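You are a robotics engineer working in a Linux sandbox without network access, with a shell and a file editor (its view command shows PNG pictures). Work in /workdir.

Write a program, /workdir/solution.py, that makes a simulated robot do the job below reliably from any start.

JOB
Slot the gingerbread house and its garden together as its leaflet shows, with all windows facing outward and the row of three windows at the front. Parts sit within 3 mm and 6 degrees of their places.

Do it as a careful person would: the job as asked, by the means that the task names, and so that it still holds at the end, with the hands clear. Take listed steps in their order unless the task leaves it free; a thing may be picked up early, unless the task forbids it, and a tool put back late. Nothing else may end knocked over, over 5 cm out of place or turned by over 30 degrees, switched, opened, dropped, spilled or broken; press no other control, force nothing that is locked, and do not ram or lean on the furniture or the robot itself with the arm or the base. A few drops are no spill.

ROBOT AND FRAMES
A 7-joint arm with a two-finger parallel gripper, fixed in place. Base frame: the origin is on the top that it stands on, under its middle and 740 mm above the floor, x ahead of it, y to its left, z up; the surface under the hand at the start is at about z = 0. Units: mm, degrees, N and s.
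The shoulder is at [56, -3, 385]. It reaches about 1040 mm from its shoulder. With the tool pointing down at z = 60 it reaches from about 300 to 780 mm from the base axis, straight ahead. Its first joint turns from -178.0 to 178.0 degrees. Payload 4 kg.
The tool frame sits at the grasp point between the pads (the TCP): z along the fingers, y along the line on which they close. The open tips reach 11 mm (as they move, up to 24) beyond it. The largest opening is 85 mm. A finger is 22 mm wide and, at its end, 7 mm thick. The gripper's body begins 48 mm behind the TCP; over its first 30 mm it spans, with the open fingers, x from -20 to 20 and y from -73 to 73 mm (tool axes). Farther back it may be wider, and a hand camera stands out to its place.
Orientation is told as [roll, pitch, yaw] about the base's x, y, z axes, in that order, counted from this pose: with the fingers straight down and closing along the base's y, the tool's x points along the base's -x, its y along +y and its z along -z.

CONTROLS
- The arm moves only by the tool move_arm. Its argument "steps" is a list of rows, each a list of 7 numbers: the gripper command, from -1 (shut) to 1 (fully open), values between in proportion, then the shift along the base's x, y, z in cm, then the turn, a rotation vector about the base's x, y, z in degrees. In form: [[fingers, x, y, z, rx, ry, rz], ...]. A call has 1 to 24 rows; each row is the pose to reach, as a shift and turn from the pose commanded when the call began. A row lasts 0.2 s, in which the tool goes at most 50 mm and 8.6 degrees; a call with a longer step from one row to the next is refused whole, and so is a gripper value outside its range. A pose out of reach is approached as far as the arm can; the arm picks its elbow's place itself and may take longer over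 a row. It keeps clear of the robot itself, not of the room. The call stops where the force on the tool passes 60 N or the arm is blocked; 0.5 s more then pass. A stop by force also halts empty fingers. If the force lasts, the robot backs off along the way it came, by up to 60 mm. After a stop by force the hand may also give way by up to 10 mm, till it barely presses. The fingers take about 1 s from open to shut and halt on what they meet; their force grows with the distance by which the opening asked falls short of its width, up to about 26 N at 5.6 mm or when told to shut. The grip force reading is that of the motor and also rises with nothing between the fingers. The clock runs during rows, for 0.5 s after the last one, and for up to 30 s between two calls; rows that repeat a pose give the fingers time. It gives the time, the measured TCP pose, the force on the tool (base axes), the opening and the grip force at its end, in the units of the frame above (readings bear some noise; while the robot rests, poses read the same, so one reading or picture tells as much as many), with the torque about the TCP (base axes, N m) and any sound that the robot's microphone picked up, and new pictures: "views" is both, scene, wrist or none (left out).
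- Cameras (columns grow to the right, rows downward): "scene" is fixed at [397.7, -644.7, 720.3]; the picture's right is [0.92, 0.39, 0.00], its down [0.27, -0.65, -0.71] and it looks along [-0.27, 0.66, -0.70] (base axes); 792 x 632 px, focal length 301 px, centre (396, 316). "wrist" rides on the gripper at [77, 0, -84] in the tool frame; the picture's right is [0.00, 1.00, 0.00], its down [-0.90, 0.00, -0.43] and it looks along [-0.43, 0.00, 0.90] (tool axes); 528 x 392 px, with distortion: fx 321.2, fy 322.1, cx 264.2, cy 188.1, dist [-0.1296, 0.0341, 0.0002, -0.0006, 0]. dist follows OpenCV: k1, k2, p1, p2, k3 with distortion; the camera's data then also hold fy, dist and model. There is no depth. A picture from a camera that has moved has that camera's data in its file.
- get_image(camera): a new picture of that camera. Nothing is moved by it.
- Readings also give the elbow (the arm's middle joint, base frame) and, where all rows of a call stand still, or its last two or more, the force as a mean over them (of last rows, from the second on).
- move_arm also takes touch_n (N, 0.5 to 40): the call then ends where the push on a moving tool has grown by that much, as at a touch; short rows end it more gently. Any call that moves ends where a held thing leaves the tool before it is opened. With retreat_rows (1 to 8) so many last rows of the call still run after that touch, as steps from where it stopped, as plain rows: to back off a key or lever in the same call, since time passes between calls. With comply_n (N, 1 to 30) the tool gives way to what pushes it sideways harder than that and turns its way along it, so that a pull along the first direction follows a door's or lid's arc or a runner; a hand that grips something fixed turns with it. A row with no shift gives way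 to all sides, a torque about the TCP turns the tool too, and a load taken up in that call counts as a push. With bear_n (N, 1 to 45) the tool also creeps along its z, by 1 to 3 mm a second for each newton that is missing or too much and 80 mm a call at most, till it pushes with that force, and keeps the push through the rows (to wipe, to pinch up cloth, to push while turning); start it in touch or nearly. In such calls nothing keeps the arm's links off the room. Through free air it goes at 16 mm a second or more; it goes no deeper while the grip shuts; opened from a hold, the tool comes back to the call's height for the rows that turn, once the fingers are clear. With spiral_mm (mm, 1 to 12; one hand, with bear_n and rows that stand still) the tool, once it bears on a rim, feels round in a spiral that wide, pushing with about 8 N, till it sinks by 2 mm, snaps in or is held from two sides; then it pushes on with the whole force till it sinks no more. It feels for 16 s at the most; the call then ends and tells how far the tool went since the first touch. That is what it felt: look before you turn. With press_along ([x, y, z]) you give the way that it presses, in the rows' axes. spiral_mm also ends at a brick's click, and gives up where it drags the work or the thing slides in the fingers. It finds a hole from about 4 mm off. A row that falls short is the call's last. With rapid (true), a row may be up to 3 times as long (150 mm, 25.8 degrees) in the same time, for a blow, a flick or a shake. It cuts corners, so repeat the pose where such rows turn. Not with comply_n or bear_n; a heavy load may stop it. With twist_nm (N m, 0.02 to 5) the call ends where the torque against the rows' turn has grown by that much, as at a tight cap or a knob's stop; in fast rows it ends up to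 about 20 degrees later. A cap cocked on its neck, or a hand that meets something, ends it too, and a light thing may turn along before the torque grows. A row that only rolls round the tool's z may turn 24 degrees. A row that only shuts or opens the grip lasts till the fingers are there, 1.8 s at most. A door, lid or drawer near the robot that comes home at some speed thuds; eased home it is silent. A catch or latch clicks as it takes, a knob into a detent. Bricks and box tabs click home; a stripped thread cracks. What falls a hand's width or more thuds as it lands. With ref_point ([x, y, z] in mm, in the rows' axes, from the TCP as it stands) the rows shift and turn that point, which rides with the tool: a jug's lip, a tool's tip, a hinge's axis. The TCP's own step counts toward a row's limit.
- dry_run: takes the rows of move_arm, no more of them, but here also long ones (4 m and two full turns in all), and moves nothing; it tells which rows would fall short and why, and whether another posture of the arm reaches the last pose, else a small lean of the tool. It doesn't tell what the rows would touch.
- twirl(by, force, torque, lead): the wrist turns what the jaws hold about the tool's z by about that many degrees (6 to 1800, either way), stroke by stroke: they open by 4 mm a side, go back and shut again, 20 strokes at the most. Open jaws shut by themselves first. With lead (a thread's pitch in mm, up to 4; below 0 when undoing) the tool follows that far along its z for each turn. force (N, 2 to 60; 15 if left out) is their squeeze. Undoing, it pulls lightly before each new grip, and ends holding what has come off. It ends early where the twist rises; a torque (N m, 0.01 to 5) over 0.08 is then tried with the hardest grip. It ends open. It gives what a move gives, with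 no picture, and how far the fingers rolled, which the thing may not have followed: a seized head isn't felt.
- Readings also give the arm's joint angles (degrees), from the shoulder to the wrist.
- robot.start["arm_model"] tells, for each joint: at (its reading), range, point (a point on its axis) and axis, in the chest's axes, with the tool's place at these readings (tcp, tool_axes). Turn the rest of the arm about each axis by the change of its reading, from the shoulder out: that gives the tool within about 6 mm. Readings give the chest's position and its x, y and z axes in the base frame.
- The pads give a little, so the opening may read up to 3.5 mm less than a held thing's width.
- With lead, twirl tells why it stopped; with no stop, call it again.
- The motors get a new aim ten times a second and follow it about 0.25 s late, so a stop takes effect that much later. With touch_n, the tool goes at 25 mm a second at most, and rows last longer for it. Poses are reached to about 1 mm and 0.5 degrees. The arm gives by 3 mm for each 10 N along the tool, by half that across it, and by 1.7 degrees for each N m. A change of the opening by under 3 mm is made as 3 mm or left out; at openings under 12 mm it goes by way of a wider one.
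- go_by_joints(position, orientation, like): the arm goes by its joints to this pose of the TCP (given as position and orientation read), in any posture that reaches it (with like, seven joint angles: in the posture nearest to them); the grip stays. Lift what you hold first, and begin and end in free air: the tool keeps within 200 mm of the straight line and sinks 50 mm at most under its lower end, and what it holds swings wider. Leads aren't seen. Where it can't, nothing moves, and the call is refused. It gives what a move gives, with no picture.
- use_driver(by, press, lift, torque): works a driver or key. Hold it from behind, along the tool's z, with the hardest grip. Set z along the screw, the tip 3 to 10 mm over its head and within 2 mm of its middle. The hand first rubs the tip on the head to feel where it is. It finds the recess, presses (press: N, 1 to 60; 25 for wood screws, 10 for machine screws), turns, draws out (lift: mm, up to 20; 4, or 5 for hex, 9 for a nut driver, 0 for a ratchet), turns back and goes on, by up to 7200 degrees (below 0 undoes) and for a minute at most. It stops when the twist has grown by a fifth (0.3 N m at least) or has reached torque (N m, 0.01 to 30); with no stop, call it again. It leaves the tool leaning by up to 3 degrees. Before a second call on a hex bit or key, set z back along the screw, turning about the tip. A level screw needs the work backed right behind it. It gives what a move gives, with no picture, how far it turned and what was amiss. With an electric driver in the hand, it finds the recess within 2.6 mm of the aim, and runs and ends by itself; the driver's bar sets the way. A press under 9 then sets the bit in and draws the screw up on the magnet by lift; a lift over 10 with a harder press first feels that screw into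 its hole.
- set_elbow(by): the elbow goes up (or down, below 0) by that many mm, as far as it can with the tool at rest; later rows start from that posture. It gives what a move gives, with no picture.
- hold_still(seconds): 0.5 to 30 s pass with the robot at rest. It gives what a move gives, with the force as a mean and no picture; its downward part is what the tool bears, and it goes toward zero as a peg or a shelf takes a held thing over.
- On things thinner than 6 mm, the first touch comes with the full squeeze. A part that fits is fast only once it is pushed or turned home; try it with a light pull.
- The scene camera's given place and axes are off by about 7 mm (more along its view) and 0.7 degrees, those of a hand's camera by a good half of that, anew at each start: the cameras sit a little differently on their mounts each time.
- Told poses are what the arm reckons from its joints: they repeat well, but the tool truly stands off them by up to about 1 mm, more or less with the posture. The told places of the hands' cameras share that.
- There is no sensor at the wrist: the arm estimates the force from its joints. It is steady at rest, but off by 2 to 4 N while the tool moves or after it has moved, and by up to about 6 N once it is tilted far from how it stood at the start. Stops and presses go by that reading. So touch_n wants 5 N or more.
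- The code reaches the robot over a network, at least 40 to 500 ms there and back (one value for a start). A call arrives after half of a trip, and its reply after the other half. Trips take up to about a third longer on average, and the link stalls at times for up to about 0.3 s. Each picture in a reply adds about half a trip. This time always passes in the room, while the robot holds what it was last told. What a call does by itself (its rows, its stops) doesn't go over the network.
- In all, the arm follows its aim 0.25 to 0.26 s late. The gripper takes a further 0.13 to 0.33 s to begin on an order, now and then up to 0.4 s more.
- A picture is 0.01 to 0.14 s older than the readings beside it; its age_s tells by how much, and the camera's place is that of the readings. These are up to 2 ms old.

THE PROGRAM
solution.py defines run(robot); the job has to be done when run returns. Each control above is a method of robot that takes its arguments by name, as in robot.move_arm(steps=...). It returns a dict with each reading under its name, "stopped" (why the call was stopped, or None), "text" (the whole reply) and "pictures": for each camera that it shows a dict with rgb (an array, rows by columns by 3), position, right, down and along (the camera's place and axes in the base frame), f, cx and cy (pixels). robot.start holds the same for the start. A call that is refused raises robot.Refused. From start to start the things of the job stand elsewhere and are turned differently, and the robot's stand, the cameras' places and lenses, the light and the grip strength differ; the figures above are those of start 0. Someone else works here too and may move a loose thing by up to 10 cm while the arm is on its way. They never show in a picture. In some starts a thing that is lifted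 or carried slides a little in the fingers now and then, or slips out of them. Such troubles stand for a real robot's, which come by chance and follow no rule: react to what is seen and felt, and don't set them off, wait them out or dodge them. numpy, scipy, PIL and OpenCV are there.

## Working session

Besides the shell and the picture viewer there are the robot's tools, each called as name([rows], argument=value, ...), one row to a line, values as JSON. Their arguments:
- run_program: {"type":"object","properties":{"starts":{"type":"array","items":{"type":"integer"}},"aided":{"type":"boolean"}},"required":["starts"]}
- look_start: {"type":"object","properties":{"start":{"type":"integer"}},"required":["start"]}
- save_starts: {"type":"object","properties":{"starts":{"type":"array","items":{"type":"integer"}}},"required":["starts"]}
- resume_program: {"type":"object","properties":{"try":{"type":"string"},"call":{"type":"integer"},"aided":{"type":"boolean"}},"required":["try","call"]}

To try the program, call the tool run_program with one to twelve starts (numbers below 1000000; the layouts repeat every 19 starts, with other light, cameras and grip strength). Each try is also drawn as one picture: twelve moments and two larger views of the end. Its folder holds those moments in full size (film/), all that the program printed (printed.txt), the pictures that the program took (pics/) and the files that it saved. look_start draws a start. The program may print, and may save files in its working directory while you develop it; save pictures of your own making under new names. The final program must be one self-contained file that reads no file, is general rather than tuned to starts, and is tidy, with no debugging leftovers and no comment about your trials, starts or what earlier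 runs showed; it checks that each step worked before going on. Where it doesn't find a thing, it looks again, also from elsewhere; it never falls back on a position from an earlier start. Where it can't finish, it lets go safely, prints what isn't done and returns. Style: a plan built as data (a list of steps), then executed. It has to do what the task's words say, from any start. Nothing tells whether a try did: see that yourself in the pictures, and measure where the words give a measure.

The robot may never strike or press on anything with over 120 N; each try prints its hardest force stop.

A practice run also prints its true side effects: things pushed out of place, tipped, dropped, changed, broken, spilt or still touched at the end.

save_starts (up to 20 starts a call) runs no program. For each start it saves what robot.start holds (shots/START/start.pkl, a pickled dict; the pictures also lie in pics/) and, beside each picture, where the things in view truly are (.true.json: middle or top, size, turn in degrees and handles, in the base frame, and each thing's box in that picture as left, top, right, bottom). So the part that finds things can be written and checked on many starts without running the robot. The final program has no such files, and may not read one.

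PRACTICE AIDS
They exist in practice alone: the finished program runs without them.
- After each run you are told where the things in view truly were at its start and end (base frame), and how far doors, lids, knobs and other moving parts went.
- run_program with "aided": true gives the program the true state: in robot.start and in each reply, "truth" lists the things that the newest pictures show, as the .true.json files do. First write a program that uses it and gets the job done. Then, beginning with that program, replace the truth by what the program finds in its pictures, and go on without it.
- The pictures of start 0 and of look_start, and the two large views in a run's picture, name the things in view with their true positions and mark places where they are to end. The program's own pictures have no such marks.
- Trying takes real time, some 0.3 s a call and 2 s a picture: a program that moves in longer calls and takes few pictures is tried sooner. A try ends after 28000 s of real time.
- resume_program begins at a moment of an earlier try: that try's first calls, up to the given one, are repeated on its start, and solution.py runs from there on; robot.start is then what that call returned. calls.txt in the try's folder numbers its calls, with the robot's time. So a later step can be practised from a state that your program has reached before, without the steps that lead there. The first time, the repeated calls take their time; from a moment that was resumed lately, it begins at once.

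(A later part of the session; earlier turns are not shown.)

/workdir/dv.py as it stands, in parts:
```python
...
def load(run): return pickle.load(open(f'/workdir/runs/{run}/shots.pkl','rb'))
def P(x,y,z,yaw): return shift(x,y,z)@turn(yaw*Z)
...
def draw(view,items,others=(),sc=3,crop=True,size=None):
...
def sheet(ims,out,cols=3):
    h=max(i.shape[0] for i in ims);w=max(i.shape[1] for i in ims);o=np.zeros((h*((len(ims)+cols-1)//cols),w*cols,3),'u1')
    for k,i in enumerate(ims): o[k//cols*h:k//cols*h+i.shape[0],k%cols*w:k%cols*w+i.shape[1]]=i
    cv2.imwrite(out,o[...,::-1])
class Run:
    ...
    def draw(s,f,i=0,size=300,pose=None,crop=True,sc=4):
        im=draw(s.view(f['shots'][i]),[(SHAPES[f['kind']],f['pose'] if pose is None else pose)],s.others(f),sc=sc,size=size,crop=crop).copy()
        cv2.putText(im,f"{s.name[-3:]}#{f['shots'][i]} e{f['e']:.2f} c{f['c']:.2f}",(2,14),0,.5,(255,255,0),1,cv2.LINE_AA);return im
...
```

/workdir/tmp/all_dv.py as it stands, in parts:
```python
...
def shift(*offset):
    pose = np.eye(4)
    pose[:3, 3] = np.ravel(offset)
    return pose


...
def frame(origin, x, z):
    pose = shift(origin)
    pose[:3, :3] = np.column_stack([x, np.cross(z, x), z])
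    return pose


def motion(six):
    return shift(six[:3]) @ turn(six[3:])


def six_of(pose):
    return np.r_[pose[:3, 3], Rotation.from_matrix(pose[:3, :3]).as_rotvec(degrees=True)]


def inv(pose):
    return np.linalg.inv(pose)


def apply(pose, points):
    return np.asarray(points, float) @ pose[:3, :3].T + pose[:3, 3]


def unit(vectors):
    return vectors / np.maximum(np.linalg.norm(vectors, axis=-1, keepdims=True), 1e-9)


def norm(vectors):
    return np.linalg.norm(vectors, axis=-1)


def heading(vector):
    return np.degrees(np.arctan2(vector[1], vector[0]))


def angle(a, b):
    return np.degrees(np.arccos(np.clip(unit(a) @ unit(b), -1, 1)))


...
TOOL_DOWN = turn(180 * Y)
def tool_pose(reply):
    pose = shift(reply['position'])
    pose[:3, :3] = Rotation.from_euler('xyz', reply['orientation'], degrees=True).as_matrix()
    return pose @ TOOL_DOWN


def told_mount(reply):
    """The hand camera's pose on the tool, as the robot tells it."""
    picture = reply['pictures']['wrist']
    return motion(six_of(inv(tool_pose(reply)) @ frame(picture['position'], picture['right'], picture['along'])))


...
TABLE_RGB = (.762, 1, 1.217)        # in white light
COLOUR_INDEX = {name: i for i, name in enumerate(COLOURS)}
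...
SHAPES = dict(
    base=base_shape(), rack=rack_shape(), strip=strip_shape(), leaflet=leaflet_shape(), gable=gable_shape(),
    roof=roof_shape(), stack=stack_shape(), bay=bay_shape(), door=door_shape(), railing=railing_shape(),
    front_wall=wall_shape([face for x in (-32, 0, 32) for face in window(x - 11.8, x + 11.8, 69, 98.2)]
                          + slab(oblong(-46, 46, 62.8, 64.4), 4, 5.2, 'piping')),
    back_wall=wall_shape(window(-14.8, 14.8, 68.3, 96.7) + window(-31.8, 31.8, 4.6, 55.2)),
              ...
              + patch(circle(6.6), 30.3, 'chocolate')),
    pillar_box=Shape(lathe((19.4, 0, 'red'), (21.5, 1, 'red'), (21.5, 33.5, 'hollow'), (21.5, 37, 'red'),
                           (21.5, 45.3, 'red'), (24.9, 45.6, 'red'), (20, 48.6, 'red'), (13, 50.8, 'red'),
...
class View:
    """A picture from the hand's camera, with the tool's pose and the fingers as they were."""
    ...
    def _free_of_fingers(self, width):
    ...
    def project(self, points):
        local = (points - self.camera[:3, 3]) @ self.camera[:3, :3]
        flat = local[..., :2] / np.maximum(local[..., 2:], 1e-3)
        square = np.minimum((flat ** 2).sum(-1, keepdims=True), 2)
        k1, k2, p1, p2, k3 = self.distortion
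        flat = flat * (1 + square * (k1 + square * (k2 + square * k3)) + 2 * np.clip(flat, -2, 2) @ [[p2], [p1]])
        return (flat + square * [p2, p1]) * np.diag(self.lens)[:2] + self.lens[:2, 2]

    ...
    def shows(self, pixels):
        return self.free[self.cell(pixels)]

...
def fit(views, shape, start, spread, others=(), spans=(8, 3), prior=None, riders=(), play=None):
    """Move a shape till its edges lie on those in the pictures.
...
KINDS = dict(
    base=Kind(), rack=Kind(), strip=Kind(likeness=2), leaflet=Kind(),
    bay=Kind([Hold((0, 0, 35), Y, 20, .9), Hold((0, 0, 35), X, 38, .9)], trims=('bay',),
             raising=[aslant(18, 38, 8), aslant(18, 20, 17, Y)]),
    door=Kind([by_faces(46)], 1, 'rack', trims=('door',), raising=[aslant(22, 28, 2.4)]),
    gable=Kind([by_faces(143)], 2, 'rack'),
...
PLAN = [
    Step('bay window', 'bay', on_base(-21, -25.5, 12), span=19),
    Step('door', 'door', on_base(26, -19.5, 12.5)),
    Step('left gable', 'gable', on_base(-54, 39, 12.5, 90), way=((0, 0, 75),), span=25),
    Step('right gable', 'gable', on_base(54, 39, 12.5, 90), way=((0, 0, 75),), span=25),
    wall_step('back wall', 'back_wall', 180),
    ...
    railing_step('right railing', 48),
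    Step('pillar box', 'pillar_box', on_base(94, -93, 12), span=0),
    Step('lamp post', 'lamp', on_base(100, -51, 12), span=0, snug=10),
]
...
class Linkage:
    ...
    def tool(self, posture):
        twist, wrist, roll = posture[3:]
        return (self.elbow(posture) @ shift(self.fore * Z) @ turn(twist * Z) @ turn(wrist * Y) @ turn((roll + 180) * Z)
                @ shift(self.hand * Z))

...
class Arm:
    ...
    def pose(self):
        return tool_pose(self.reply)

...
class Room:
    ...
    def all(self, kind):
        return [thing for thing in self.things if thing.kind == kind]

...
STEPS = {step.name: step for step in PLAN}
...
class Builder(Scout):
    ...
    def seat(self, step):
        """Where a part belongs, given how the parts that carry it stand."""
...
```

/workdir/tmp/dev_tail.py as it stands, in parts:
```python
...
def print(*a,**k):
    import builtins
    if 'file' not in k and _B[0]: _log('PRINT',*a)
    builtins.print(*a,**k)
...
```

```bash
cd /workdir && cat > tmp/ends052.py <<'E'
# true end lists of batch 052: base, gable, gable, front, back, roof, stack, pot, rail, roof, stack, pot, rail, door, bay, trunk
ORDER='base gable gable front_wall back_wall roof stack pot railing roof stack pot railing door bay trunk'.split()
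ENDS={
95:"384 -123 12 44;395 -57 102 135;318 -133 102 134;390 -129 79 45;322 -61 79 -136;328 -65 161 -135;319 -133 192 44;319 -133 211 -109;437 -206 31 -136;386 -124 161 45;395 -57 192 -135;395 -58 211 -94;486 -158 31 -136;415 -118 46 45;386 -155 40 44;366 -222 50 44",
96:"454 -160 12 49;388 -175 102 139;459 -93 102 139;460 -166 79 49;388 -102 79 -131;455 -161 161 49;389 -175 192 49;459 -93 211 -44;514 -238 31 49;393 -107 161 -131;459 -93 192 -130;389 -175 211 0;559 -186 31 49;485 -152 46 49;459 -192 40 49;444 -260 50 49",
97:"410 -155 12 41;342 -160 102 130;425 -90 102 130;415 -161 79 40;352 -88 79 -140;410 -156 161 40;343 -160 192 41;425 -90 211 76;509 -198 31 -139;357 -93 161 -140;425 -90 192 -139;343 -160 211 61;457 -242 31 -139;441 -153 46 40;410 -188 40 41;385 -253 50 40",
98:"177 388 12 134;186 322 102 -136;111 399 102 -136;183 394 79 134;114 327 79 -46;178 389 161 134;186 322 192 -46;187 323 211 145;213 489 31 -46;119 332 161 -46;111 400 192 -46;111 400 211 84;260 441 31 134;172 420 46 134;209 390 40 134;275 369 50 134",
99:"392 -131 12 45;326 -141 102 135;402 -65 102 135;398 -138 79 45;329 -69 79 -135;335 -74 161 -135;403 -65 192 -134;326 -141 211 -137;447 -213 31 -135;393 -132 161 45;326 -141 192 45;403 -65 211 66;494 -165 31 -135;424 -125 46 45;395 -163 40 45;375 -230 50 45",
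100:"124 420 12 135;134 353 102 -135;58 430 102 -135;130 425 79 135;62 358 79 -45;67 362 161 -45;58 430 192 135;134 354 211 -147;158 522 31 -45;125 421 161 135;134 354 192 135;58 430 211 -110;207 474 31 -45;119 452 46 135;157 423 40 135;224 403 50 135",
101:"470 -59 12 38;403 -60 102 127;488 5 102 127;475 -65 79 37;416 11 79 -143;421 6 161 -143;403 -60 192 37;489 5 211 -72;513 -147 31 -143;471 -60 161 37;489 5 192 37;404 -60 211 -174;566 -106 31 -142;501 -58 46 38;468 -91 40 37;440 -155 50 38",
103:"323 290 12 82;291 350 102 172;276 243 102 -8;332 290 79 81;236 304 79 -99;324 291 161 82;276 244 192 82;276 245 211 -17;425 324 31 -98;243 303 161 -98;292 350 192 82;292 350 211 160;415 257 31 -98;345 313 46 81;344 267 40 82;368 201 50 82",
104:"381 266 12 90;341 213 102 180;341 321 102 180;389 267 79 90;293 267 79 -90;299 266 161 -90;341 213 192 -90;341 321 211 64;477 315 31 -90;382 266 161 90;341 321 192 90;341 213 211 -10;478 246 31 -90;399 292 46 90;406 246 40 90;439 184 50 90",
107:"392 284 12 87;350 232 102 177;355 340 102 -3;401 284 79 87;305 288 79 -93;311 288 161 -93;351 232 192 -93;355 340 211 17;488 260 31 -93;394 283 161 87;355 340 192 88;351 232 211 153;491 328 31 -92;412 309 46 88;416 261 40 87;447 200 50 88",
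112:"336 281 12 86;292 230 102 176;299 338 102 -4;345 281 79 86;248 287 79 -94;255 286 161 -94;299 338 192 86;292 231 211 -65;430 255 31 -93;337 281 161 86;292 230 192 86;299 338 211 -137;435 323 31 -93;356 305 46 87;359 259 40 87;388 196 50 86",
216:"124 378 12 138;137 312 102 -132;57 385 102 -132;130 384 79 138;64 314 79 -42;69 318 161 -42;137 313 192 -42;;204 436 31 -43;125 379 161 138;57 386 192 138;137 313 211 -64;154 482 31 -42;117 410 46 137;156 382 40 138;224 365 50 137",
}
E
cat > tmp/ver1.py <<'E'
exec(open('/workdir/dv.py').read());exec(open(f'/workdir/tmp/ends{sys.argv[1]}.py').read())
for s,t in ENDS.items():
    rows=[(k,np.array(r.split(),float)) for k,r in zip(ORDER,t.split(';')) if r];b=rows[0][1];base=P(b[0],b[1],0,b[3]);out=[]
    for k,r in rows[1:]:
        st=min((st for st in PLAN if st.kind==k),key=lambda st:norm(apply(base@st.seat,SHAPES[k].middle)-r[:3]))
        m=360/KINDS[k].likeness if KINDS[k].likeness<16 else 1e-6
        out.append((norm(apply(base@st.seat,SHAPES[k].middle)-r[:3]),abs((r[3]-heading((base@st.seat)[:3,0])+m/2)%m-m/2),st.name))
    w=max(out);print(s,len({o[2] for o in out}),'parts; worst',round(w[0],1),'mm',w[2],'; worst turn',round(max(o[1] for o in out),1))
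E
OMP_NUM_THREADS=1 python tmp/ver1.py 052
```

```text
95 15 parts; worst 1.9 mm door ; worst turn 1.0
96 15 parts; worst 2.0 mm back roof ; worst turn 1.0
97 15 parts; worst 2.8 mm back roof ; worst turn 1.0
98 15 parts; worst 1.8 mm back roof ; worst turn 0.0
99 15 parts; worst 1.8 mm back roof ; worst turn 1.0
100 15 parts; worst 2.5 mm back roof ; worst turn 0.0
101 15 parts; worst 2.9 mm back roof ; worst turn 1.0
103 15 parts; worst 3.2 mm left pot ; worst turn 1.0
104 15 parts; worst 3.1 mm back roof ; worst turn 0.0
107 15 parts; worst 2.2 mm back roof ; worst turn 1.0
112 15 parts; worst 2.4 mm back roof ; worst turn 1.0
216 14 parts; worst 2.6 mm back roof ; worst turn 1.0
```

```bash
cd /workdir && cat > tmp/ver2.py <<'E'
exec(open('/workdir/dv.py').read());exec(open(f'/workdir/tmp/ends{sys.argv[1]}.py').read())
np.set_printoptions(precision=1)
E={}
for s,t in ENDS.items():
    rows=[(k,np.array(r.split(),float)) for k,r in zip(ORDER,t.split(';')) if r];b=rows[0][1];base=P(b[0],b[1],0,b[3])
    for k,r in rows[1:]:
        st=min((st for st in PLAN if st.kind==k),key=lambda st:norm(apply(base@st.seat,SHAPES[k].middle)-r[:3]))
        E.setdefault(st.name,{})[s]=apply(inv(base),r[:3])-apply(st.seat,SHAPES[k].middle)
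for st in PLAN:
    if st.name in E:
        a=np.array(list(E[st.name].values()));print(f'{st.name:14s}',apply(st.seat,SHAPES[st.kind].middle),'mean',a.mean(0),'sd',a.std(0),' '.join(f'{v[0]:.1f},{v[1]:.1f}' for v in a))
E
OMP_NUM_THREADS=1 python tmp/ver2.py 052; ls start0/pics shots/0 shots/0/pics; python - <<'E'
import json
j=json.load(open('/workdir/shots/0/pics/000_scene.true.json'));print(str(j)[:1500])
E
```

```text
bay window     [-21.  -25.9  39.9] mean [0.2 1.3 0.1] sd [0.6 0.4 0. ] 0.2,1.5 0.1,1.1 -0.6,1.0 0.2,1.5 0.5,1.2 -0.2,0.4 -0.3,1.9 1.1,1.9 1.0,0.9 -0.7,0.7 0.7,1.4 -0.1,1.5
door           [ 26.  -19.8  46.4] mean [-0.1  1.3 -0.3] sd [0.6 0.4 0. ] -0.2,1.9 0.4,1.7 -1.3,1.0 0.5,1.2 0.9,1.4 0.2,0.7 -1.0,1.5 -0.2,1.2 0.0,1.8 0.0,1.1 -0.7,1.5 0.6,0.7
left gable     [-54.  39. 102.] mean [0.1 0.9 0. ] sd [0.5 0.6 0. ] -0.4,-0.3 -0.6,1.0 -0.6,1.8 0.3,0.4 0.3,0.6 -0.4,1.3 0.6,1.5 0.9,1.0 1.0,1.0 -0.1,0.2 0.1,1.3 0.2,1.3
right gable    [ 54.  39. 102.] mean [0.1 0.8 0. ] sd [0.5 0.4 0. ] -0.2,0.8 -0.2,1.2 -0.0,0.2 -0.2,0.8 -0.3,0.6 -0.3,0.6 -0.4,0.4 1.0,1.0 1.0,1.0 -0.0,0.9 0.3,1.9 0.5,0.6
back wall      [ 0.  87.4 78.3] mean [0.2 0.6 0.7] sd [0.9 0.4 0. ] -1.5,0.3 0.5,0.5 0.2,1.2 -0.1,0.3 -0.7,1.0 -0.0,0.3 0.5,1.0 1.8,0.7 1.0,0.6 -0.6,-0.3 -0.2,0.8 1.8,0.3
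front wall     [ 0.  -9.6 78.3] mean [0.1 1.2 0.7] sd [0.6 0.5 0. ] 0.1,1.1 -0.6,1.1 -0.2,1.8 0.1,1.1 -0.7,0.4 -0.7,1.8 0.2,1.8 1.3,0.7 1.0,1.6 0.5,0.6 0.6,0.6 -0.4,1.1
back roof      [  0.   78.9 161.5] mean [ 0.2  2.2 -0.5] sd [0.7 0.4 0. ] 0.0,1.7 -0.0,1.9 0.7,2.6 0.0,1.7 -0.0,1.7 -0.7,2.4 1.4,2.5 1.7,2.1 -0.0,3.1 -0.2,2.2 -0.7,2.2 0.7,2.5
front roof     [  0.   -0.9 161.5] mean [ 0.  -0.4 -0.5] sd [0.5 0.4 0. ] 0.7,-1.2 -0.1,-0.5 -0.7,0.2 0.0,-0.5 0.0,-0.5 0.0,-0.5 0.2,-0.5 1.1,0.1 0.0,-0.1 -0.9,-1.1 0.1,-0.1 -0.1,-0.5
left stack     [-54.   39.  192.1] mean [ 0.5  0.6 -0.1] sd [0.5 0.8 0. ] 0.3,-1.0 0.0,0.2 0.2,1.2 0.3,0.4 0.3,0.6 0.3,0.6 0.6,1.5 1.9,1.1 1.0,1.0 -0.1,-0.8 0.1,1.3 0.8,0.6
right stack    [ 54.   39.  192.1] mean [ 0.3  0.5 -0.1] sd [0.5 0.6 0. ] -0.2,0.8 -0.2,1.2 -0.0,0.2 0.5,0.1 0.4,-0.1 -0.3,0.6 0.4,-0.3 1.1,0.0 1.0,1.0 -0.0,0.9 0.3,1.9 1.1,-0.1
left pot       [-54.   39.  210.8] mean [0.7 0.4 0.3] sd [0.8 0.8 0. ] 0.3,-1.0 0.0,0.2 0.2,1.2 0.3,-1.0 0.3,0.6 0.3,0.6 1.4,0.8 2.9,1.3 1.0,1.0 -0.1,-0.8 1.1,1.4 0.8,0.6
right pot      [ 54.   39.  210.8] mean [0.2 0.5 0.3] sd [0.6 0.6 0. ] -0.9,0.1 -0.2,1.2 -0.0,0.2 0.5,0.1 0.4,-0.1 -0.3,0.6 0.4,-0.3 1.1,0.0 1.0,1.0 -0.0,0.9 0.3,1.9
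trunk          [-82.  -59.   49.9] mean [-0.1  1.1  0.2] sd [0.7 0.7 0. ] 0.3,0.3 -0.0,0.9 -1.2,1.4 0.3,1.7 -0.0,1.0 -0.7,0.3 -0.7,1.8 0.1,2.1 0.0,1.0 1.0,-0.3 0.8,1.2 -1.0,1.7
left railing   [-20.  -97.   32.1] mean [ 0.1  0.5 -1.1] sd [0.7 0.5 0. ] 0.5,0.5 0.5,0.5 -1.6,0.5 0.5,0.5 0.9,0.1 -0.5,0.1 -0.3,1.2 0.1,1.3 0.0,0.0 1.1,-0.1 0.6,1.4 -0.6,0.4
right railing  [ 48.  -97.   32.1] mean [ 0.1  0.6 -1.1] sd [0.9 0.5 0. ] 1.1,1.0 1.3,0.7 -1.5,-0.4 -0.4,0.9 0.1,0.8 0.1,0.8 -1.3,0.9 -0.1,0.7 1.0,1.0 1.1,0.4 0.8,1.2 -0.7,-0.4
shots/0:
pics
start.pkl

shots/0/pics:
000_scene.json
000_scene.png
000_scene.true.json
000_wrist.json
000_wrist.png
000_wrist.true.json

start0/pics:
000_scene.json
000_scene.png
000_wrist.json
000_wrist.png
{'time_s': 0.0, 'things': [{'name': 'gingerbread base', 'centre': [384.0, -123.0, 12.0], 'size': [254.0, 254.0, 24.0], 'yaw': 44.0, 'tilt': 0, 'foot_top_z': [0.0, 24.0], 'box': [409, 334, 538, 437]}, {'name': 'gingerbread gable', 'centre': [13.0, -300.0, 95.0], 'size': [132.0, 8.0, 179.0], 'yaw': 27.0, 'tilt': 0, 'foot_top_z': [5.0, 184.0], 'box': [290, 339, 343, 384]}, {'name': 'gingerbread gable', 'centre': [151.0, -228.0, 95.0], 'size': [132.0, 8.0, 179.0], 'yaw': 27.0, 'tilt': 0, 'foot_top_z': [5.0, 184.0], 'box': [350, 336, 401, 381]}, {'name': 'gingerbread front wall', 'centre': [55.0, -386.0, 60.0], 'size': [148.0, 8.0, 109.0], 'yaw': 27.0, 'tilt': 0, 'foot_top_z': [5.0, 114.0], 'box': [272, 389, 344, 418]}, {'name': 'gingerbread back wall', 'centre': [197.0, -312.0, 60.0], 'size': [148.0, 8.0, 109.0], 'yaw': 27.0, 'tilt': 0, 'foot_top_z': [5.0, 114.0], 'box': [344, 385, 409, 414]}, {'name': 'gingerbread roof', 'centre': [552.0, -7.0, 14.0], 'size': [160.0, 80.0, 27.0], 'yaw': -54.0, 'tilt': 0, 'foot_top_z': [0.0, 27.0], 'box': [510, 343, 563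, 394]}, {'name': 'chimney stack', 'centre': [751.0, 129.0, 15.0], 'size': [27.0, 31.0, 29.0], 'yaw': 139.0, 'tilt': 0, 'foot_top_z': [0.0, 29.0], 'box': [604, 344, 622, 359]}, {'name': 'wafer chimney pot', 'centre': [609.0, 102.0, 15.0], 'size': [12.0, 12.0, 30.0], 'yaw': -84.0, 'tilt': 0, 'foot_top_z': [0.0, 30.0], 'box': [557, 339, 564, 348]}, {'name': 'biscuit railing', 'centre': [113.0, -541.0, 24.0], 'size': [50.0, 8.0, 38.0]
```

```bash
cd /workdir && cat > tmp/ver3.py <<'E'
exec(open('/workdir/dv.py').read());exec(open(f'/workdir/tmp/ends{sys.argv[1]}.py').read())
np.set_printoptions(precision=1)
st0=pickle.load(open('/workdir/shots/0/start.pkl','rb'));M=told_mount(st0);tiles=[]
for s,t in ENDS.items():
    rows=[(k,np.array(r.split(),float)) for k,r in zip(ORDER,t.split(';')) if r];b=rows[0][1];base=P(b[0],b[1],0,b[3])
    pairs=[(min((st for st in PLAN if st.kind==k),key=lambda st:norm(apply(base@st.seat,SHAPES[k].middle)-r[:3])),r[:3]) for k,r in rows[1:]]
    err=lambda B,st,r:apply(inv(B),r)-apply(st.seat,SHAPES[st.kind].middle)
    x=least_squares(lambda x:np.concatenate([err(base@P(x[0],x[1],0,x[2]),st,r)[:2] for st,r in pairs if not st.hosts]),np.zeros(3)).x
    base=base@P(x[0],x[1],0,x[2]);worst=sorted(((round(float(norm(err(base,st,r))),1),st.name) for st,r in pairs),reverse=True)[:2]
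    fs=sorted(glob.glob(f'/workdir/runs/{sys.argv[1]}_start{s}/pics/*_wrist.png'),key=lambda f:int(os.path.basename(f).split('_')[0]));views=[]
    for f in fs[::-1]:
        j=json.load(open(f[:-3]+'json'));cam=frame(j['position'],j['right'],j['along']);cam=motion(six_of(cam));tool=cam@inv(M)
        if norm(cam[:3,3]-apply(base,(100,-51,70)))<230: break
        j['rgb']=cv2.imread(f)[...,::-1]
        rep=dict(pictures=dict(wrist=j),position=tool[:3,3],orientation=Rotation.from_matrix((tool@inv(TOOL_DOWN))[:3,:3]).as_euler('xyz',degrees=True),width=0)
        v=View(rep,M,1);tb=v.free&(v.maps[COLOUR_INDEX['table']]>127)
        if tb.mean()>.05: c=np.median(j['rgb'][tb],0)/TABLE_RGB;v=View(rep,M,c/c[1])
        scene=[(SHAPES[st.kind],base@st.seat) for st in PLAN]
        g=fit([v],SHAPES['base'],base,(9,9,9,2,2,2),scene,(20,10,4));g=fit([v],SHAPES['base'],g.pose,(3,3,3,1,1,1),[(a,g.pose@inv(base)@p) for a,p in scene],(4,2))
        v.camera=base@inv(g.pose)@v.camera;views.append(v)
    out=[]
    for name in ('crown','pillar box','lamp post'):
        st=STEPS[name];sh=SHAPES[st.kind];oth=[(SHAPES['base'],base)]+[(SHAPES[o.kind],base@o.seat) for o in PLAN if o is not st]
        g=fit(views,sh,base@st.seat,(1,1,4,3,3,3),oth,(8,4,2));d=apply(g.pose,sh.middle)-apply(base@st.seat,sh.middle)
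        out.append(f'{name[:6]} {norm(d):.1f}mm dz{d[2]:+.1f} {angle(g.pose[:3,2],Z):.1f}deg q{g.quality:.2f}')
    print(s,worst,len(views),'views |',' | '.join(out))
    v=min(views,key=lambda v:norm(v.project(apply(base,(0,-60,50))[None])[0]-(264,150)))
    im=cv2.resize(((v.rgb[:330,44:484]/255)**.8*255).astype('u1'),None,fx=1.1,fy=1.1,interpolation=cv2.INTER_CUBIC)[::-1,::-1].copy();cv2.putText(im,str(s),(4,20),0,.7,(255,255,0),2);tiles.append(im)
sheet(tiles,'/workdir/tmp/ver.png',4)
E
OMP_NUM_THREADS=1 python tmp/ver3.py 052
```

```text
95 [(2.3, 'front roof'), (1.6, 'left stack')] 2 views | crown 3.4mm dz-1.7 0.6deg q0.93 | pillar 6.8mm dz+5.9 2.0deg q0.84 | lamp p 0.6mm dz-0.2 1.1deg q0.75
96 [(1.6, 'front roof'), (1.4, 'right railing')] 2 views | crown 1.7mm dz-1.0 0.5deg q0.90 | pillar 7.5mm dz+6.5 0.2deg q0.92 | lamp p 1.0mm dz-0.7 0.8deg q0.67
97 [(2.1, 'back roof'), (1.4, 'front wall')] 2 views | crown 3.7mm dz-1.7 0.9deg q0.89 | pillar 7.4mm dz+6.3 2.2deg q0.70 | lamp p 1.0mm dz-0.9 1.4deg q0.64
98 [(2.1, 'left pot'), (1.6, 'front roof')] 2 views | crown 2.7mm dz-1.7 1.0deg q0.89 | pillar 7.9mm dz+6.6 1.8deg q0.68 | lamp p 0.8mm dz-0.7 1.9deg q0.68
99 [(1.4, 'left railing'), (1.4, 'front roof')] 2 views | crown 4.1mm dz-2.3 0.2deg q0.93 | pillar 5.0mm dz+3.9 1.8deg q0.95 | lamp p 0.9mm dz-0.3 1.0deg q0.78
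100 [(1.9, 'back roof'), (1.4, 'front wall')] 2 views | crown 2.5mm dz-1.6 0.5deg q0.92 | pillar 5.3mm dz+4.6 1.6deg q0.86 | lamp p 1.1mm dz-1.0 0.9deg q0.78
101 [(1.9, 'front roof'), (1.7, 'back roof')] 2 views | crown 3.3mm dz-2.1 0.5deg q0.91 | pillar 6.3mm dz+5.3 1.2deg q0.94 | lamp p 0.9mm dz-0.5 1.0deg q0.77
103 [(2.0, 'left pot'), (1.4, 'front roof')] 3 views | crown 0.9mm dz+0.9 0.8deg q0.88 | pillar 0.6mm dz+0.2 2.1deg q0.79 | lamp p 0.6mm dz+0.4 0.7deg q0.58
104 [(2.3, 'back roof'), (1.5, 'left railing')] 3 views | crown 0.8mm dz+0.5 1.1deg q0.91 | pillar 0.2mm dz+0.2 1.3deg q0.78 | lamp p 0.5mm dz+0.4 0.3deg q0.61
107 [(1.9, 'front roof'), (1.8, 'back roof')] 2 views | crown 4.0mm dz-2.8 0.9deg q0.91 | pillar 6.7mm dz+5.6 1.8deg q0.89 | lamp p 0.8mm dz-0.8 0.9deg q0.73
112 [(1.6, 'front roof'), (1.2, 'right railing')] 2 views | crown 4.1mm dz-2.9 1.0deg q0.89 | pillar 5.6mm dz+5.0 2.2deg q0.86 | lamp p 2.0mm dz-1.7 2.0deg q0.50
216 [(1.8, 'back roof'), (1.4, 'front roof')] 3 views | crown 0.7mm dz+0.5 1.0deg q0.87 | pillar 0.4mm dz+0.4 1.1deg q0.83 | lamp p 0.8mm dz+0.8 0.2deg q0.78
```

```bash
cd /workdir && cat > tmp/ver4.py <<'E'
exec(open('/workdir/dv.py').read());exec(open(f'/workdir/tmp/ends{sys.argv[1]}.py').read())
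np.set_printoptions(precision=1)
st0=pickle.load(open('/workdir/shots/0/start.pkl','rb'));M=told_mount(st0);tiles=[]
for s,t in ENDS.items():
    b=np.array(t.split(';')[0].split(),float);base=P(b[0],b[1],0,b[3])
    fs=sorted(glob.glob(f'/workdir/runs/{sys.argv[1]}_start{s}/pics/*_wrist.png'),key=lambda f:int(os.path.basename(f).split('_')[0]));views=[]
    scene=[(SHAPES[st.kind],base@st.seat) for st in PLAN];box=STEPS['pillar box'];bs=SHAPES['pillar_box']
    for f in fs[:-30:-1]:
        j=json.load(open(f[:-3]+'json'));cam=motion(six_of(frame(j['position'],j['right'],j['along'])));tool=cam@inv(M)
        if norm(apply(inv(base@box.seat),tool[:3,3])[:2])<25 and tool[2,3]<120: break      # the hand is still at the post box
        j['rgb']=cv2.imread(f)[...,::-1]
        rep=dict(pictures=dict(wrist=j),position=tool[:3,3],orientation=Rotation.from_matrix((tool@inv(TOOL_DOWN))[:3,:3]).as_euler('xyz',degrees=True),width=0)
        v=View(rep,M,1);tb=v.free&(v.maps[COLOUR_INDEX['table']]>127)
        if tb.mean()>.05: c=np.median(j['rgb'][tb],0)/TABLE_RGB;v=View(rep,M,c/c[1])
        v.free&=v._free_of_fingers(20)
        if not v.shows(v.project(apply(base@box.seat,(0,0,40))[None]))[0]: continue
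        g=fit([v],SHAPES['base'],base,(9,9,9,2,2,2),scene,(20,10,4));g=fit([v],SHAPES['base'],g.pose,(3,3,3,1,1,1),[(a,g.pose@inv(base)@p) for a,p in scene],(4,2))
        if g.quality<.5 or g.count<150: continue
        v.camera=base@inv(g.pose)@v.camera;v.dir=unit(apply(inv(base@box.seat),v.camera[:3,3])-(0,0,40))
        if all(angle(v.dir,u.dir)>6 for u in views): views.append(v)
    out=[]
    for name in ('crown','pillar box'):
        st=STEPS[name];sh=SHAPES[st.kind];oth=[(SHAPES['base'],base)]+[(SHAPES[o.kind],base@o.seat) for o in PLAN if o is not st]
        g=fit(views,sh,base@st.seat@shift(3*Z),(2,2,5,3,3,3),oth,(8,4,2,2));d=apply(inv(base),apply(g.pose,sh.middle))-apply(st.seat,sh.middle)
        out.append(f'{name[:6]} {d} {angle(g.pose[:3,2],Z):.1f}deg q{g.quality:.2f}')
    print(s,len(views),'views, spread',round(max(angle(u.dir,v.dir) for u in views for v in views)),'deg |',' | '.join(out),flush=True)
    v=min(views,key=lambda v:v.dir[2]);c=v.project(apply(base@box.seat,(0,0,28))[None])[0];h=42*321/norm(v.camera[:3,3]-(base@box.seat)[:3,3])
    im=draw(v,[(bs,base@box.seat)],[(SHAPES['base'],base)],sc=4,crop=False)[::-1,::-1]
    im=cv2.resize(cv2.getRectSubPix(np.ascontiguousarray(im),(int(8*h),)*2,tuple(c*4)),(390,390))[::-1,::-1].copy();cv2.putText(im,str(s),(4,20),0,.7,(255,255,0),2);tiles.append(im)
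sheet(tiles,'/workdir/tmp/ver2.png',4)
E
OMP_NUM_THREADS=1 python tmp/ver4.py 052
```

```text
95 3 views, spread 40 deg | crown [-0.3  0.3  0.7] 1.0deg q0.94 | pillar [ 0.2 -0.5  0.7] 1.4deg q0.89
96 3 views, spread 34 deg | crown [ 0.1 -0.6  0.7] 0.8deg q0.93 | pillar [-0.1 -0.6  0.3] 1.0deg q0.94
97 3 views, spread 34 deg | crown [-0.5 -0.3  0.8] 0.8deg q0.88 | pillar [ 0.1 -0.7  0.7] 1.8deg q0.84
98 4 views, spread 39 deg | crown [-0.1 -0.3  0.2] 1.0deg q0.90 | pillar [ 0.7 -0.8  0.6] 1.3deg q0.85
99 3 views, spread 34 deg | crown [0.7 0.4 0.8] 0.5deg q0.88 | pillar [-0.1 -1.1  0.4] 1.3deg q0.92
100 4 views, spread 40 deg | crown [ 0.3 -0.2  0.2] 0.7deg q0.90 | pillar [ 0.7 -0.2  0.4] 0.8deg q0.94
101 3 views, spread 39 deg | crown [ 0.7 -0.5  1.1] 0.9deg q0.90 | pillar [ 0.6 -0.8  0.9] 0.8deg q0.93
103 4 views, spread 43 deg | crown [-0.4  0.   0.4] 0.8deg q0.90 | pillar [ 0.4 -0.4  0.7] 0.7deg q0.83
104 4 views, spread 43 deg | crown [ 0.2 -0.7  0.5] 1.0deg q0.92 | pillar [-0.  -0.4  0.7] 0.7deg q0.83
107 4 views, spread 39 deg | crown [ 1.2 -0.2  0.7] 0.7deg q0.89 | pillar [ 0.5 -0.7  0.5] 1.0deg q0.90
112 3 views, spread 38 deg | crown [0.7 0.  0.4] 0.8deg q0.94 | pillar [ 0.1 -0.1  0.5] 1.8deg q0.88
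216 4 views, spread 43 deg | crown [-0.2 -0.1  0.2] 1.0deg q0.88 | pillar [ 0.3 -0.6  0.5] 1.0deg q0.87
```

View /workdir/tmp/ver.png

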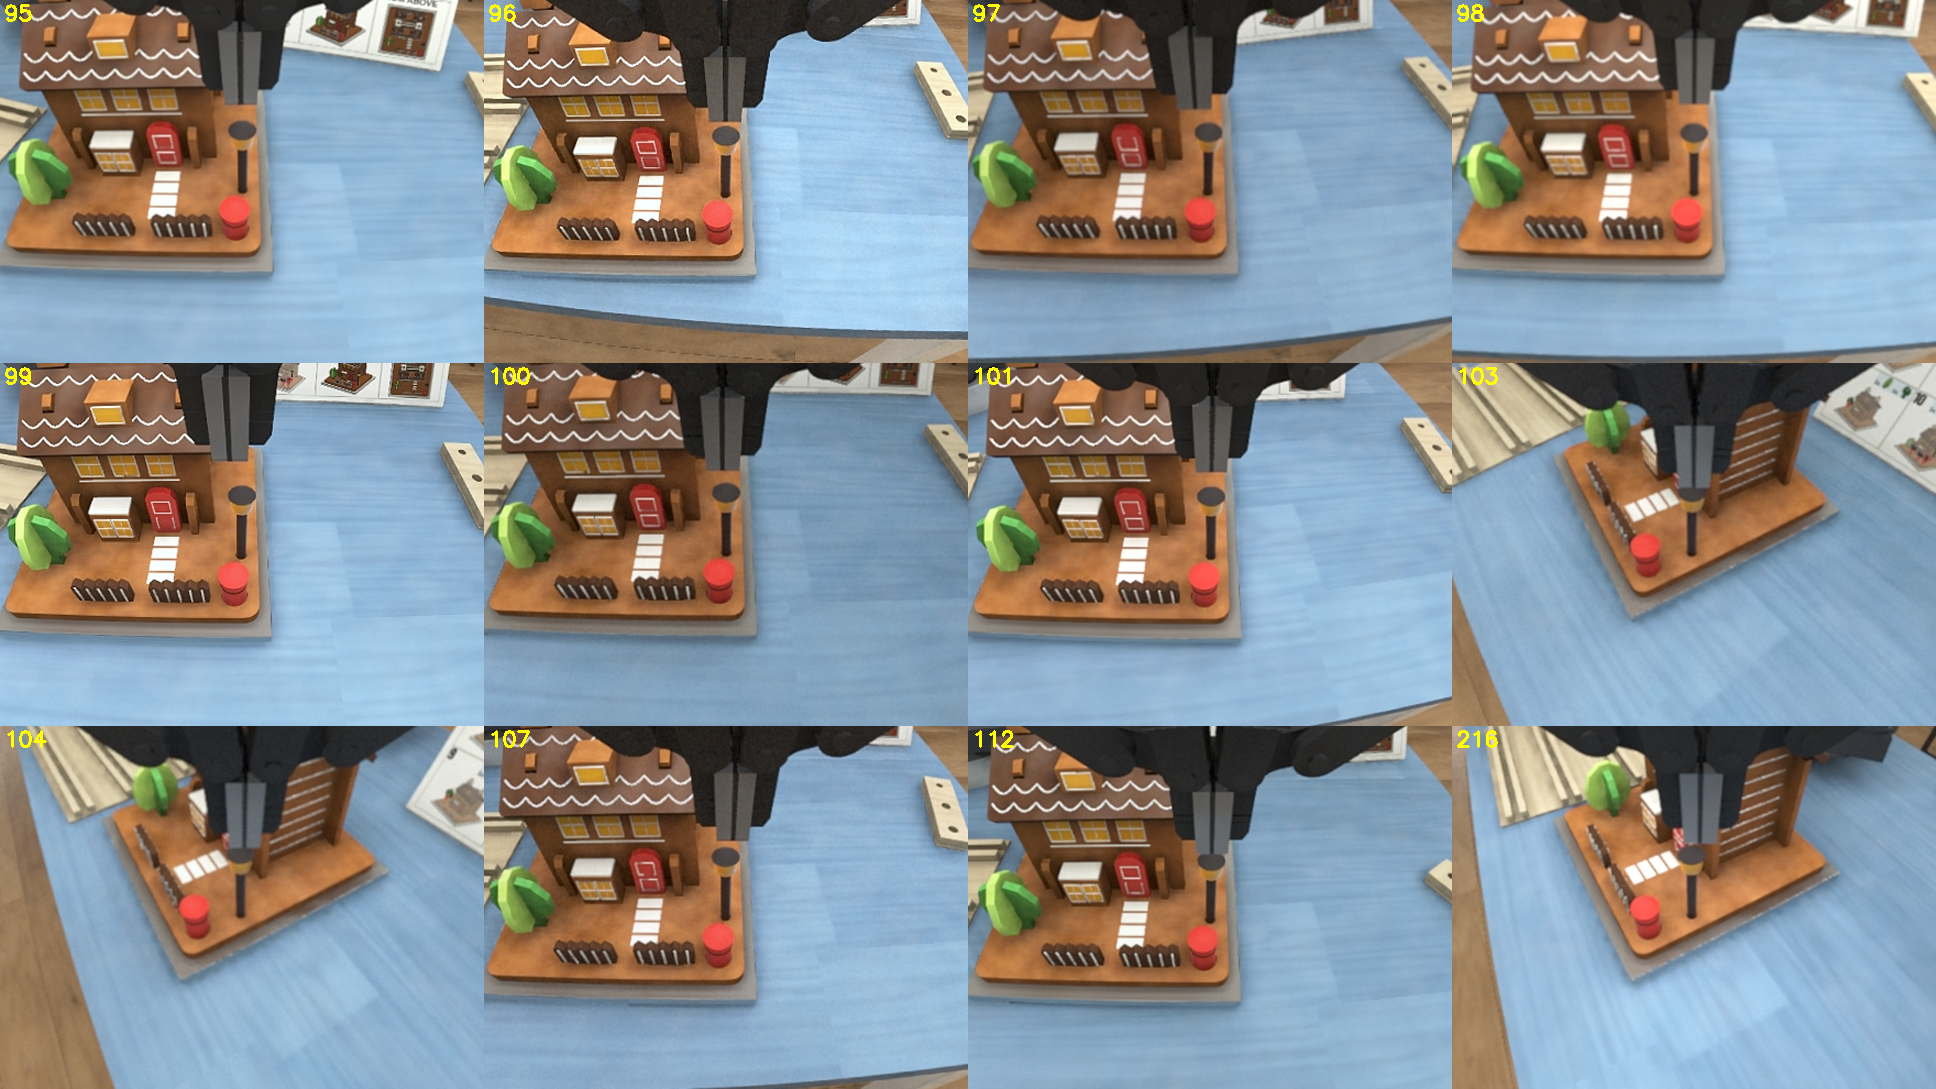

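```bash
cd /workdir; cat > tmp/ver5.py <<'E'
exec(open('/workdir/dv.py').read())
np.set_printoptions(precision=1)
st0=pickle.load(open('/workdir/shots/0/start.pkl','rb'));M=told_mount(st0);base=P(124,378,0,138);tiles=[];views=[]
fs=sorted(glob.glob('/workdir/runs/052_start216/pics/*_wrist.png'),key=lambda f:int(os.path.basename(f).split('_')[0]))
st=STEPS['right pot'];print(apply(base@st.seat,SHAPES['pot'].middle));scene=[(SHAPES[o.kind],base@o.seat) for o in PLAN if o is not st]
for f in fs[:-75:-1]:
    j=json.load(open(f[:-3]+'json'));cam=motion(six_of(frame(j['position'],j['right'],j['along'])));tool=cam@inv(M);j['rgb']=cv2.imread(f)[...,::-1]
    v=View(dict(pictures=dict(wrist=j),position=tool[:3,3],orientation=Rotation.from_matrix((tool@inv(TOOL_DOWN))[:3,:3]).as_euler('xyz',degrees=True),width=0),M,1)
    p=apply(base@st.seat,(0,0,22))[None];c=v.project(p)
    if v.shows(c)[0] and (p[0]-cam[:3,3])@cam[:3,2]>100 and cam[2,3]>230:
        im=cv2.resize(cv2.getRectSubPix(v.rgb,(130,130),tuple(c[0])),(390,390),interpolation=cv2.INTER_CUBIC)[::-1,::-1].copy();cv2.putText(im,os.path.basename(f)[:3]+' of '+os.path.basename(fs[-1])[:3],(4,20),0,.7,(255,255,0),2);tiles.append(im)
print(len(tiles));sheet(tiles[:8],'/workdir/tmp/ver3.png',4)
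E
OMP_NUM_THREADS=1 python tmp/ver5.py; cmp solution.py tmp/solution_v3.py && cmp solution.py runs/052_start216/solution.py && echo same; grep -nE "truth|open\(|pickle|import os|sleep|start [0-9]|debug|TODO|trial|print\(" solution.py; sed -n 1,30p solution.py; grep -nE "#" solution.py | cut -c1-150 | wc -l; python -m pyflakes solution.py 2>&1 | head
```

```text
[ 57.8 385.2 210.8]
1
same
1486:                print(f'{step.name}: {trouble}')
1819:        print('Not done:', ', '.join(step.name for step in PLAN if step.name not in builder.placed), f'({trouble})')
"""Slot the gingerbread house and its garden together as the leaflet shows.

Every part has a 3-D model. The models are fitted to the hand camera's pictures to find the parts,
to see how a part sits in the fingers, and to line it up with its slot. PLAN lists the steps.
Lengths are in mm and angles in degrees; a pose is a 4 x 4 matrix.
"""
from contextlib import suppress
from dataclasses import dataclass, field
from functools import cache, cached_property
from itertools import permutations, product

import cv2
import numpy as np
from scipy.ndimage import gaussian_filter1d
from scipy.optimize import least_squares
from scipy.spatial.transform import Rotation

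# ---------------------------------------------------------------- poses

X, Y, Z = np.eye(3)


def shift(*offset):
    pose = np.eye(4)
    pose[:3, 3] = np.ravel(offset)
    return pose


def turn(vector):
    pose = np.eye(4)
49
python3.13: No module named pyflakes
```

View /workdir/tmp/ver3.png

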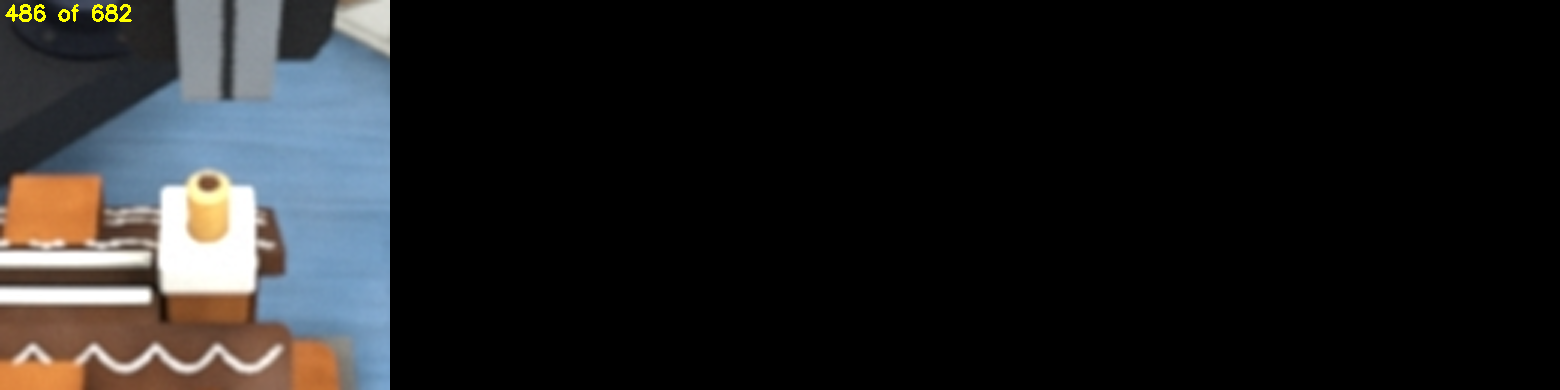

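View /workdir/runs/052_start216/film.png

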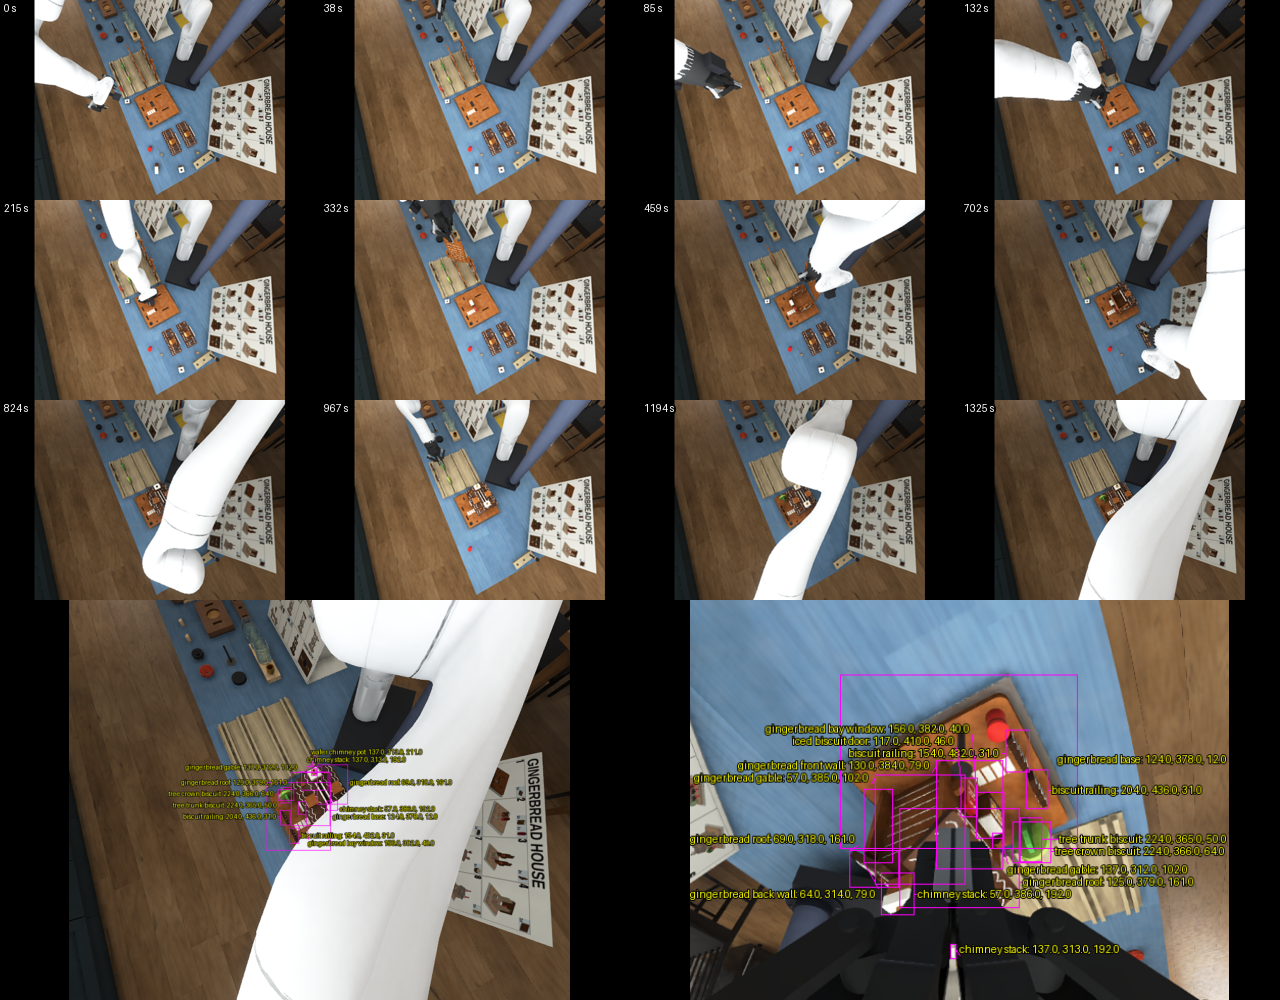

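```bash
cd /workdir && grep -nE "#" solution.py | sed -E 's/^([0-9]+):.*#/\1 #/' | cut -c1-140
```

```text
18 # ---------------------------------------------------------------- poses
104 # ---------------------------------------------------------------- shapes
106 # Colours as ranges of hue (degrees), saturation and value.
127 # in white light
129 # piping is too thin for its edges to be found
401 # ---------------------------------------------------------------- vision
480 # share of the edges due in the pictures that are there
481 # share of the surface that has its colour
482 # edge points due in the pictures
483 # covariance of the pose, in the thing's own axes
625 # ---------------------------------------------------------------- finding things
690 # the floor may show beside it
736 # ---------------------------------------------------------------- the parts and the plan
741 # where the lowest corners of the pads come
742 # the line on which the fingers close
744 # how far the opening asked lies under the width: little, since biscuits dent
746 # how much wider the fingers are opened
747 # how far above its grasp the tool stops to look
748 # the least grip force that keeps it from turning
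749 # for a part that lies on its side: how far the pads reach past its axis towards the table
766 # in how many turns about its upright axis it looks the same
767 # what it stands in, if not on the table
768 # whether it can be mistaken for itself turned by a quarter
769 # where only the trim tells its front from its back: the kinds that share its outline
770 # the holds by which it can be stood up after a fall
771 # how far it is tilted where it lies
804 # Where things can stand in their holders.
816 # the earlier parts that carry it; without any, the base does
817 # heights: the gate, where it is lined up, then those where its entry is checked
818 # the points by which it comes to the gate
819 # how far its tabs or slots reach along x
820 # how far it leans to the front as it goes in
821 # if it sticks in its seat: the height below which it is in, to be pressed home from above
874 # ---------------------------------------------------------------- the arm
877 # it stands on the robot's foot
1020 # ---------------------------------------------------------------- the room
1026 # the rack, strip or base that it stands in
1045 # nothing unknown reaches above this
1113 # from above to the end
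1132 # the turn that leaves the part looking the same and suits its seat
1133 # the tool's pose on the part so turned
1158 # ---------------------------------------------------------------- looking round
1165 # a thing that is tilted by more than this leans on something
1167 # Poses in which a large thing looks much the same, told from its own.
1359 # A plate can't rest at a slight lean, so only the place of its top is kept.
1454 # ---------------------------------------------------------------- building
1457 # how far a part may be from where it was gripped, in the tool's axes
1496 # taking a part
1682 # putting it in
```

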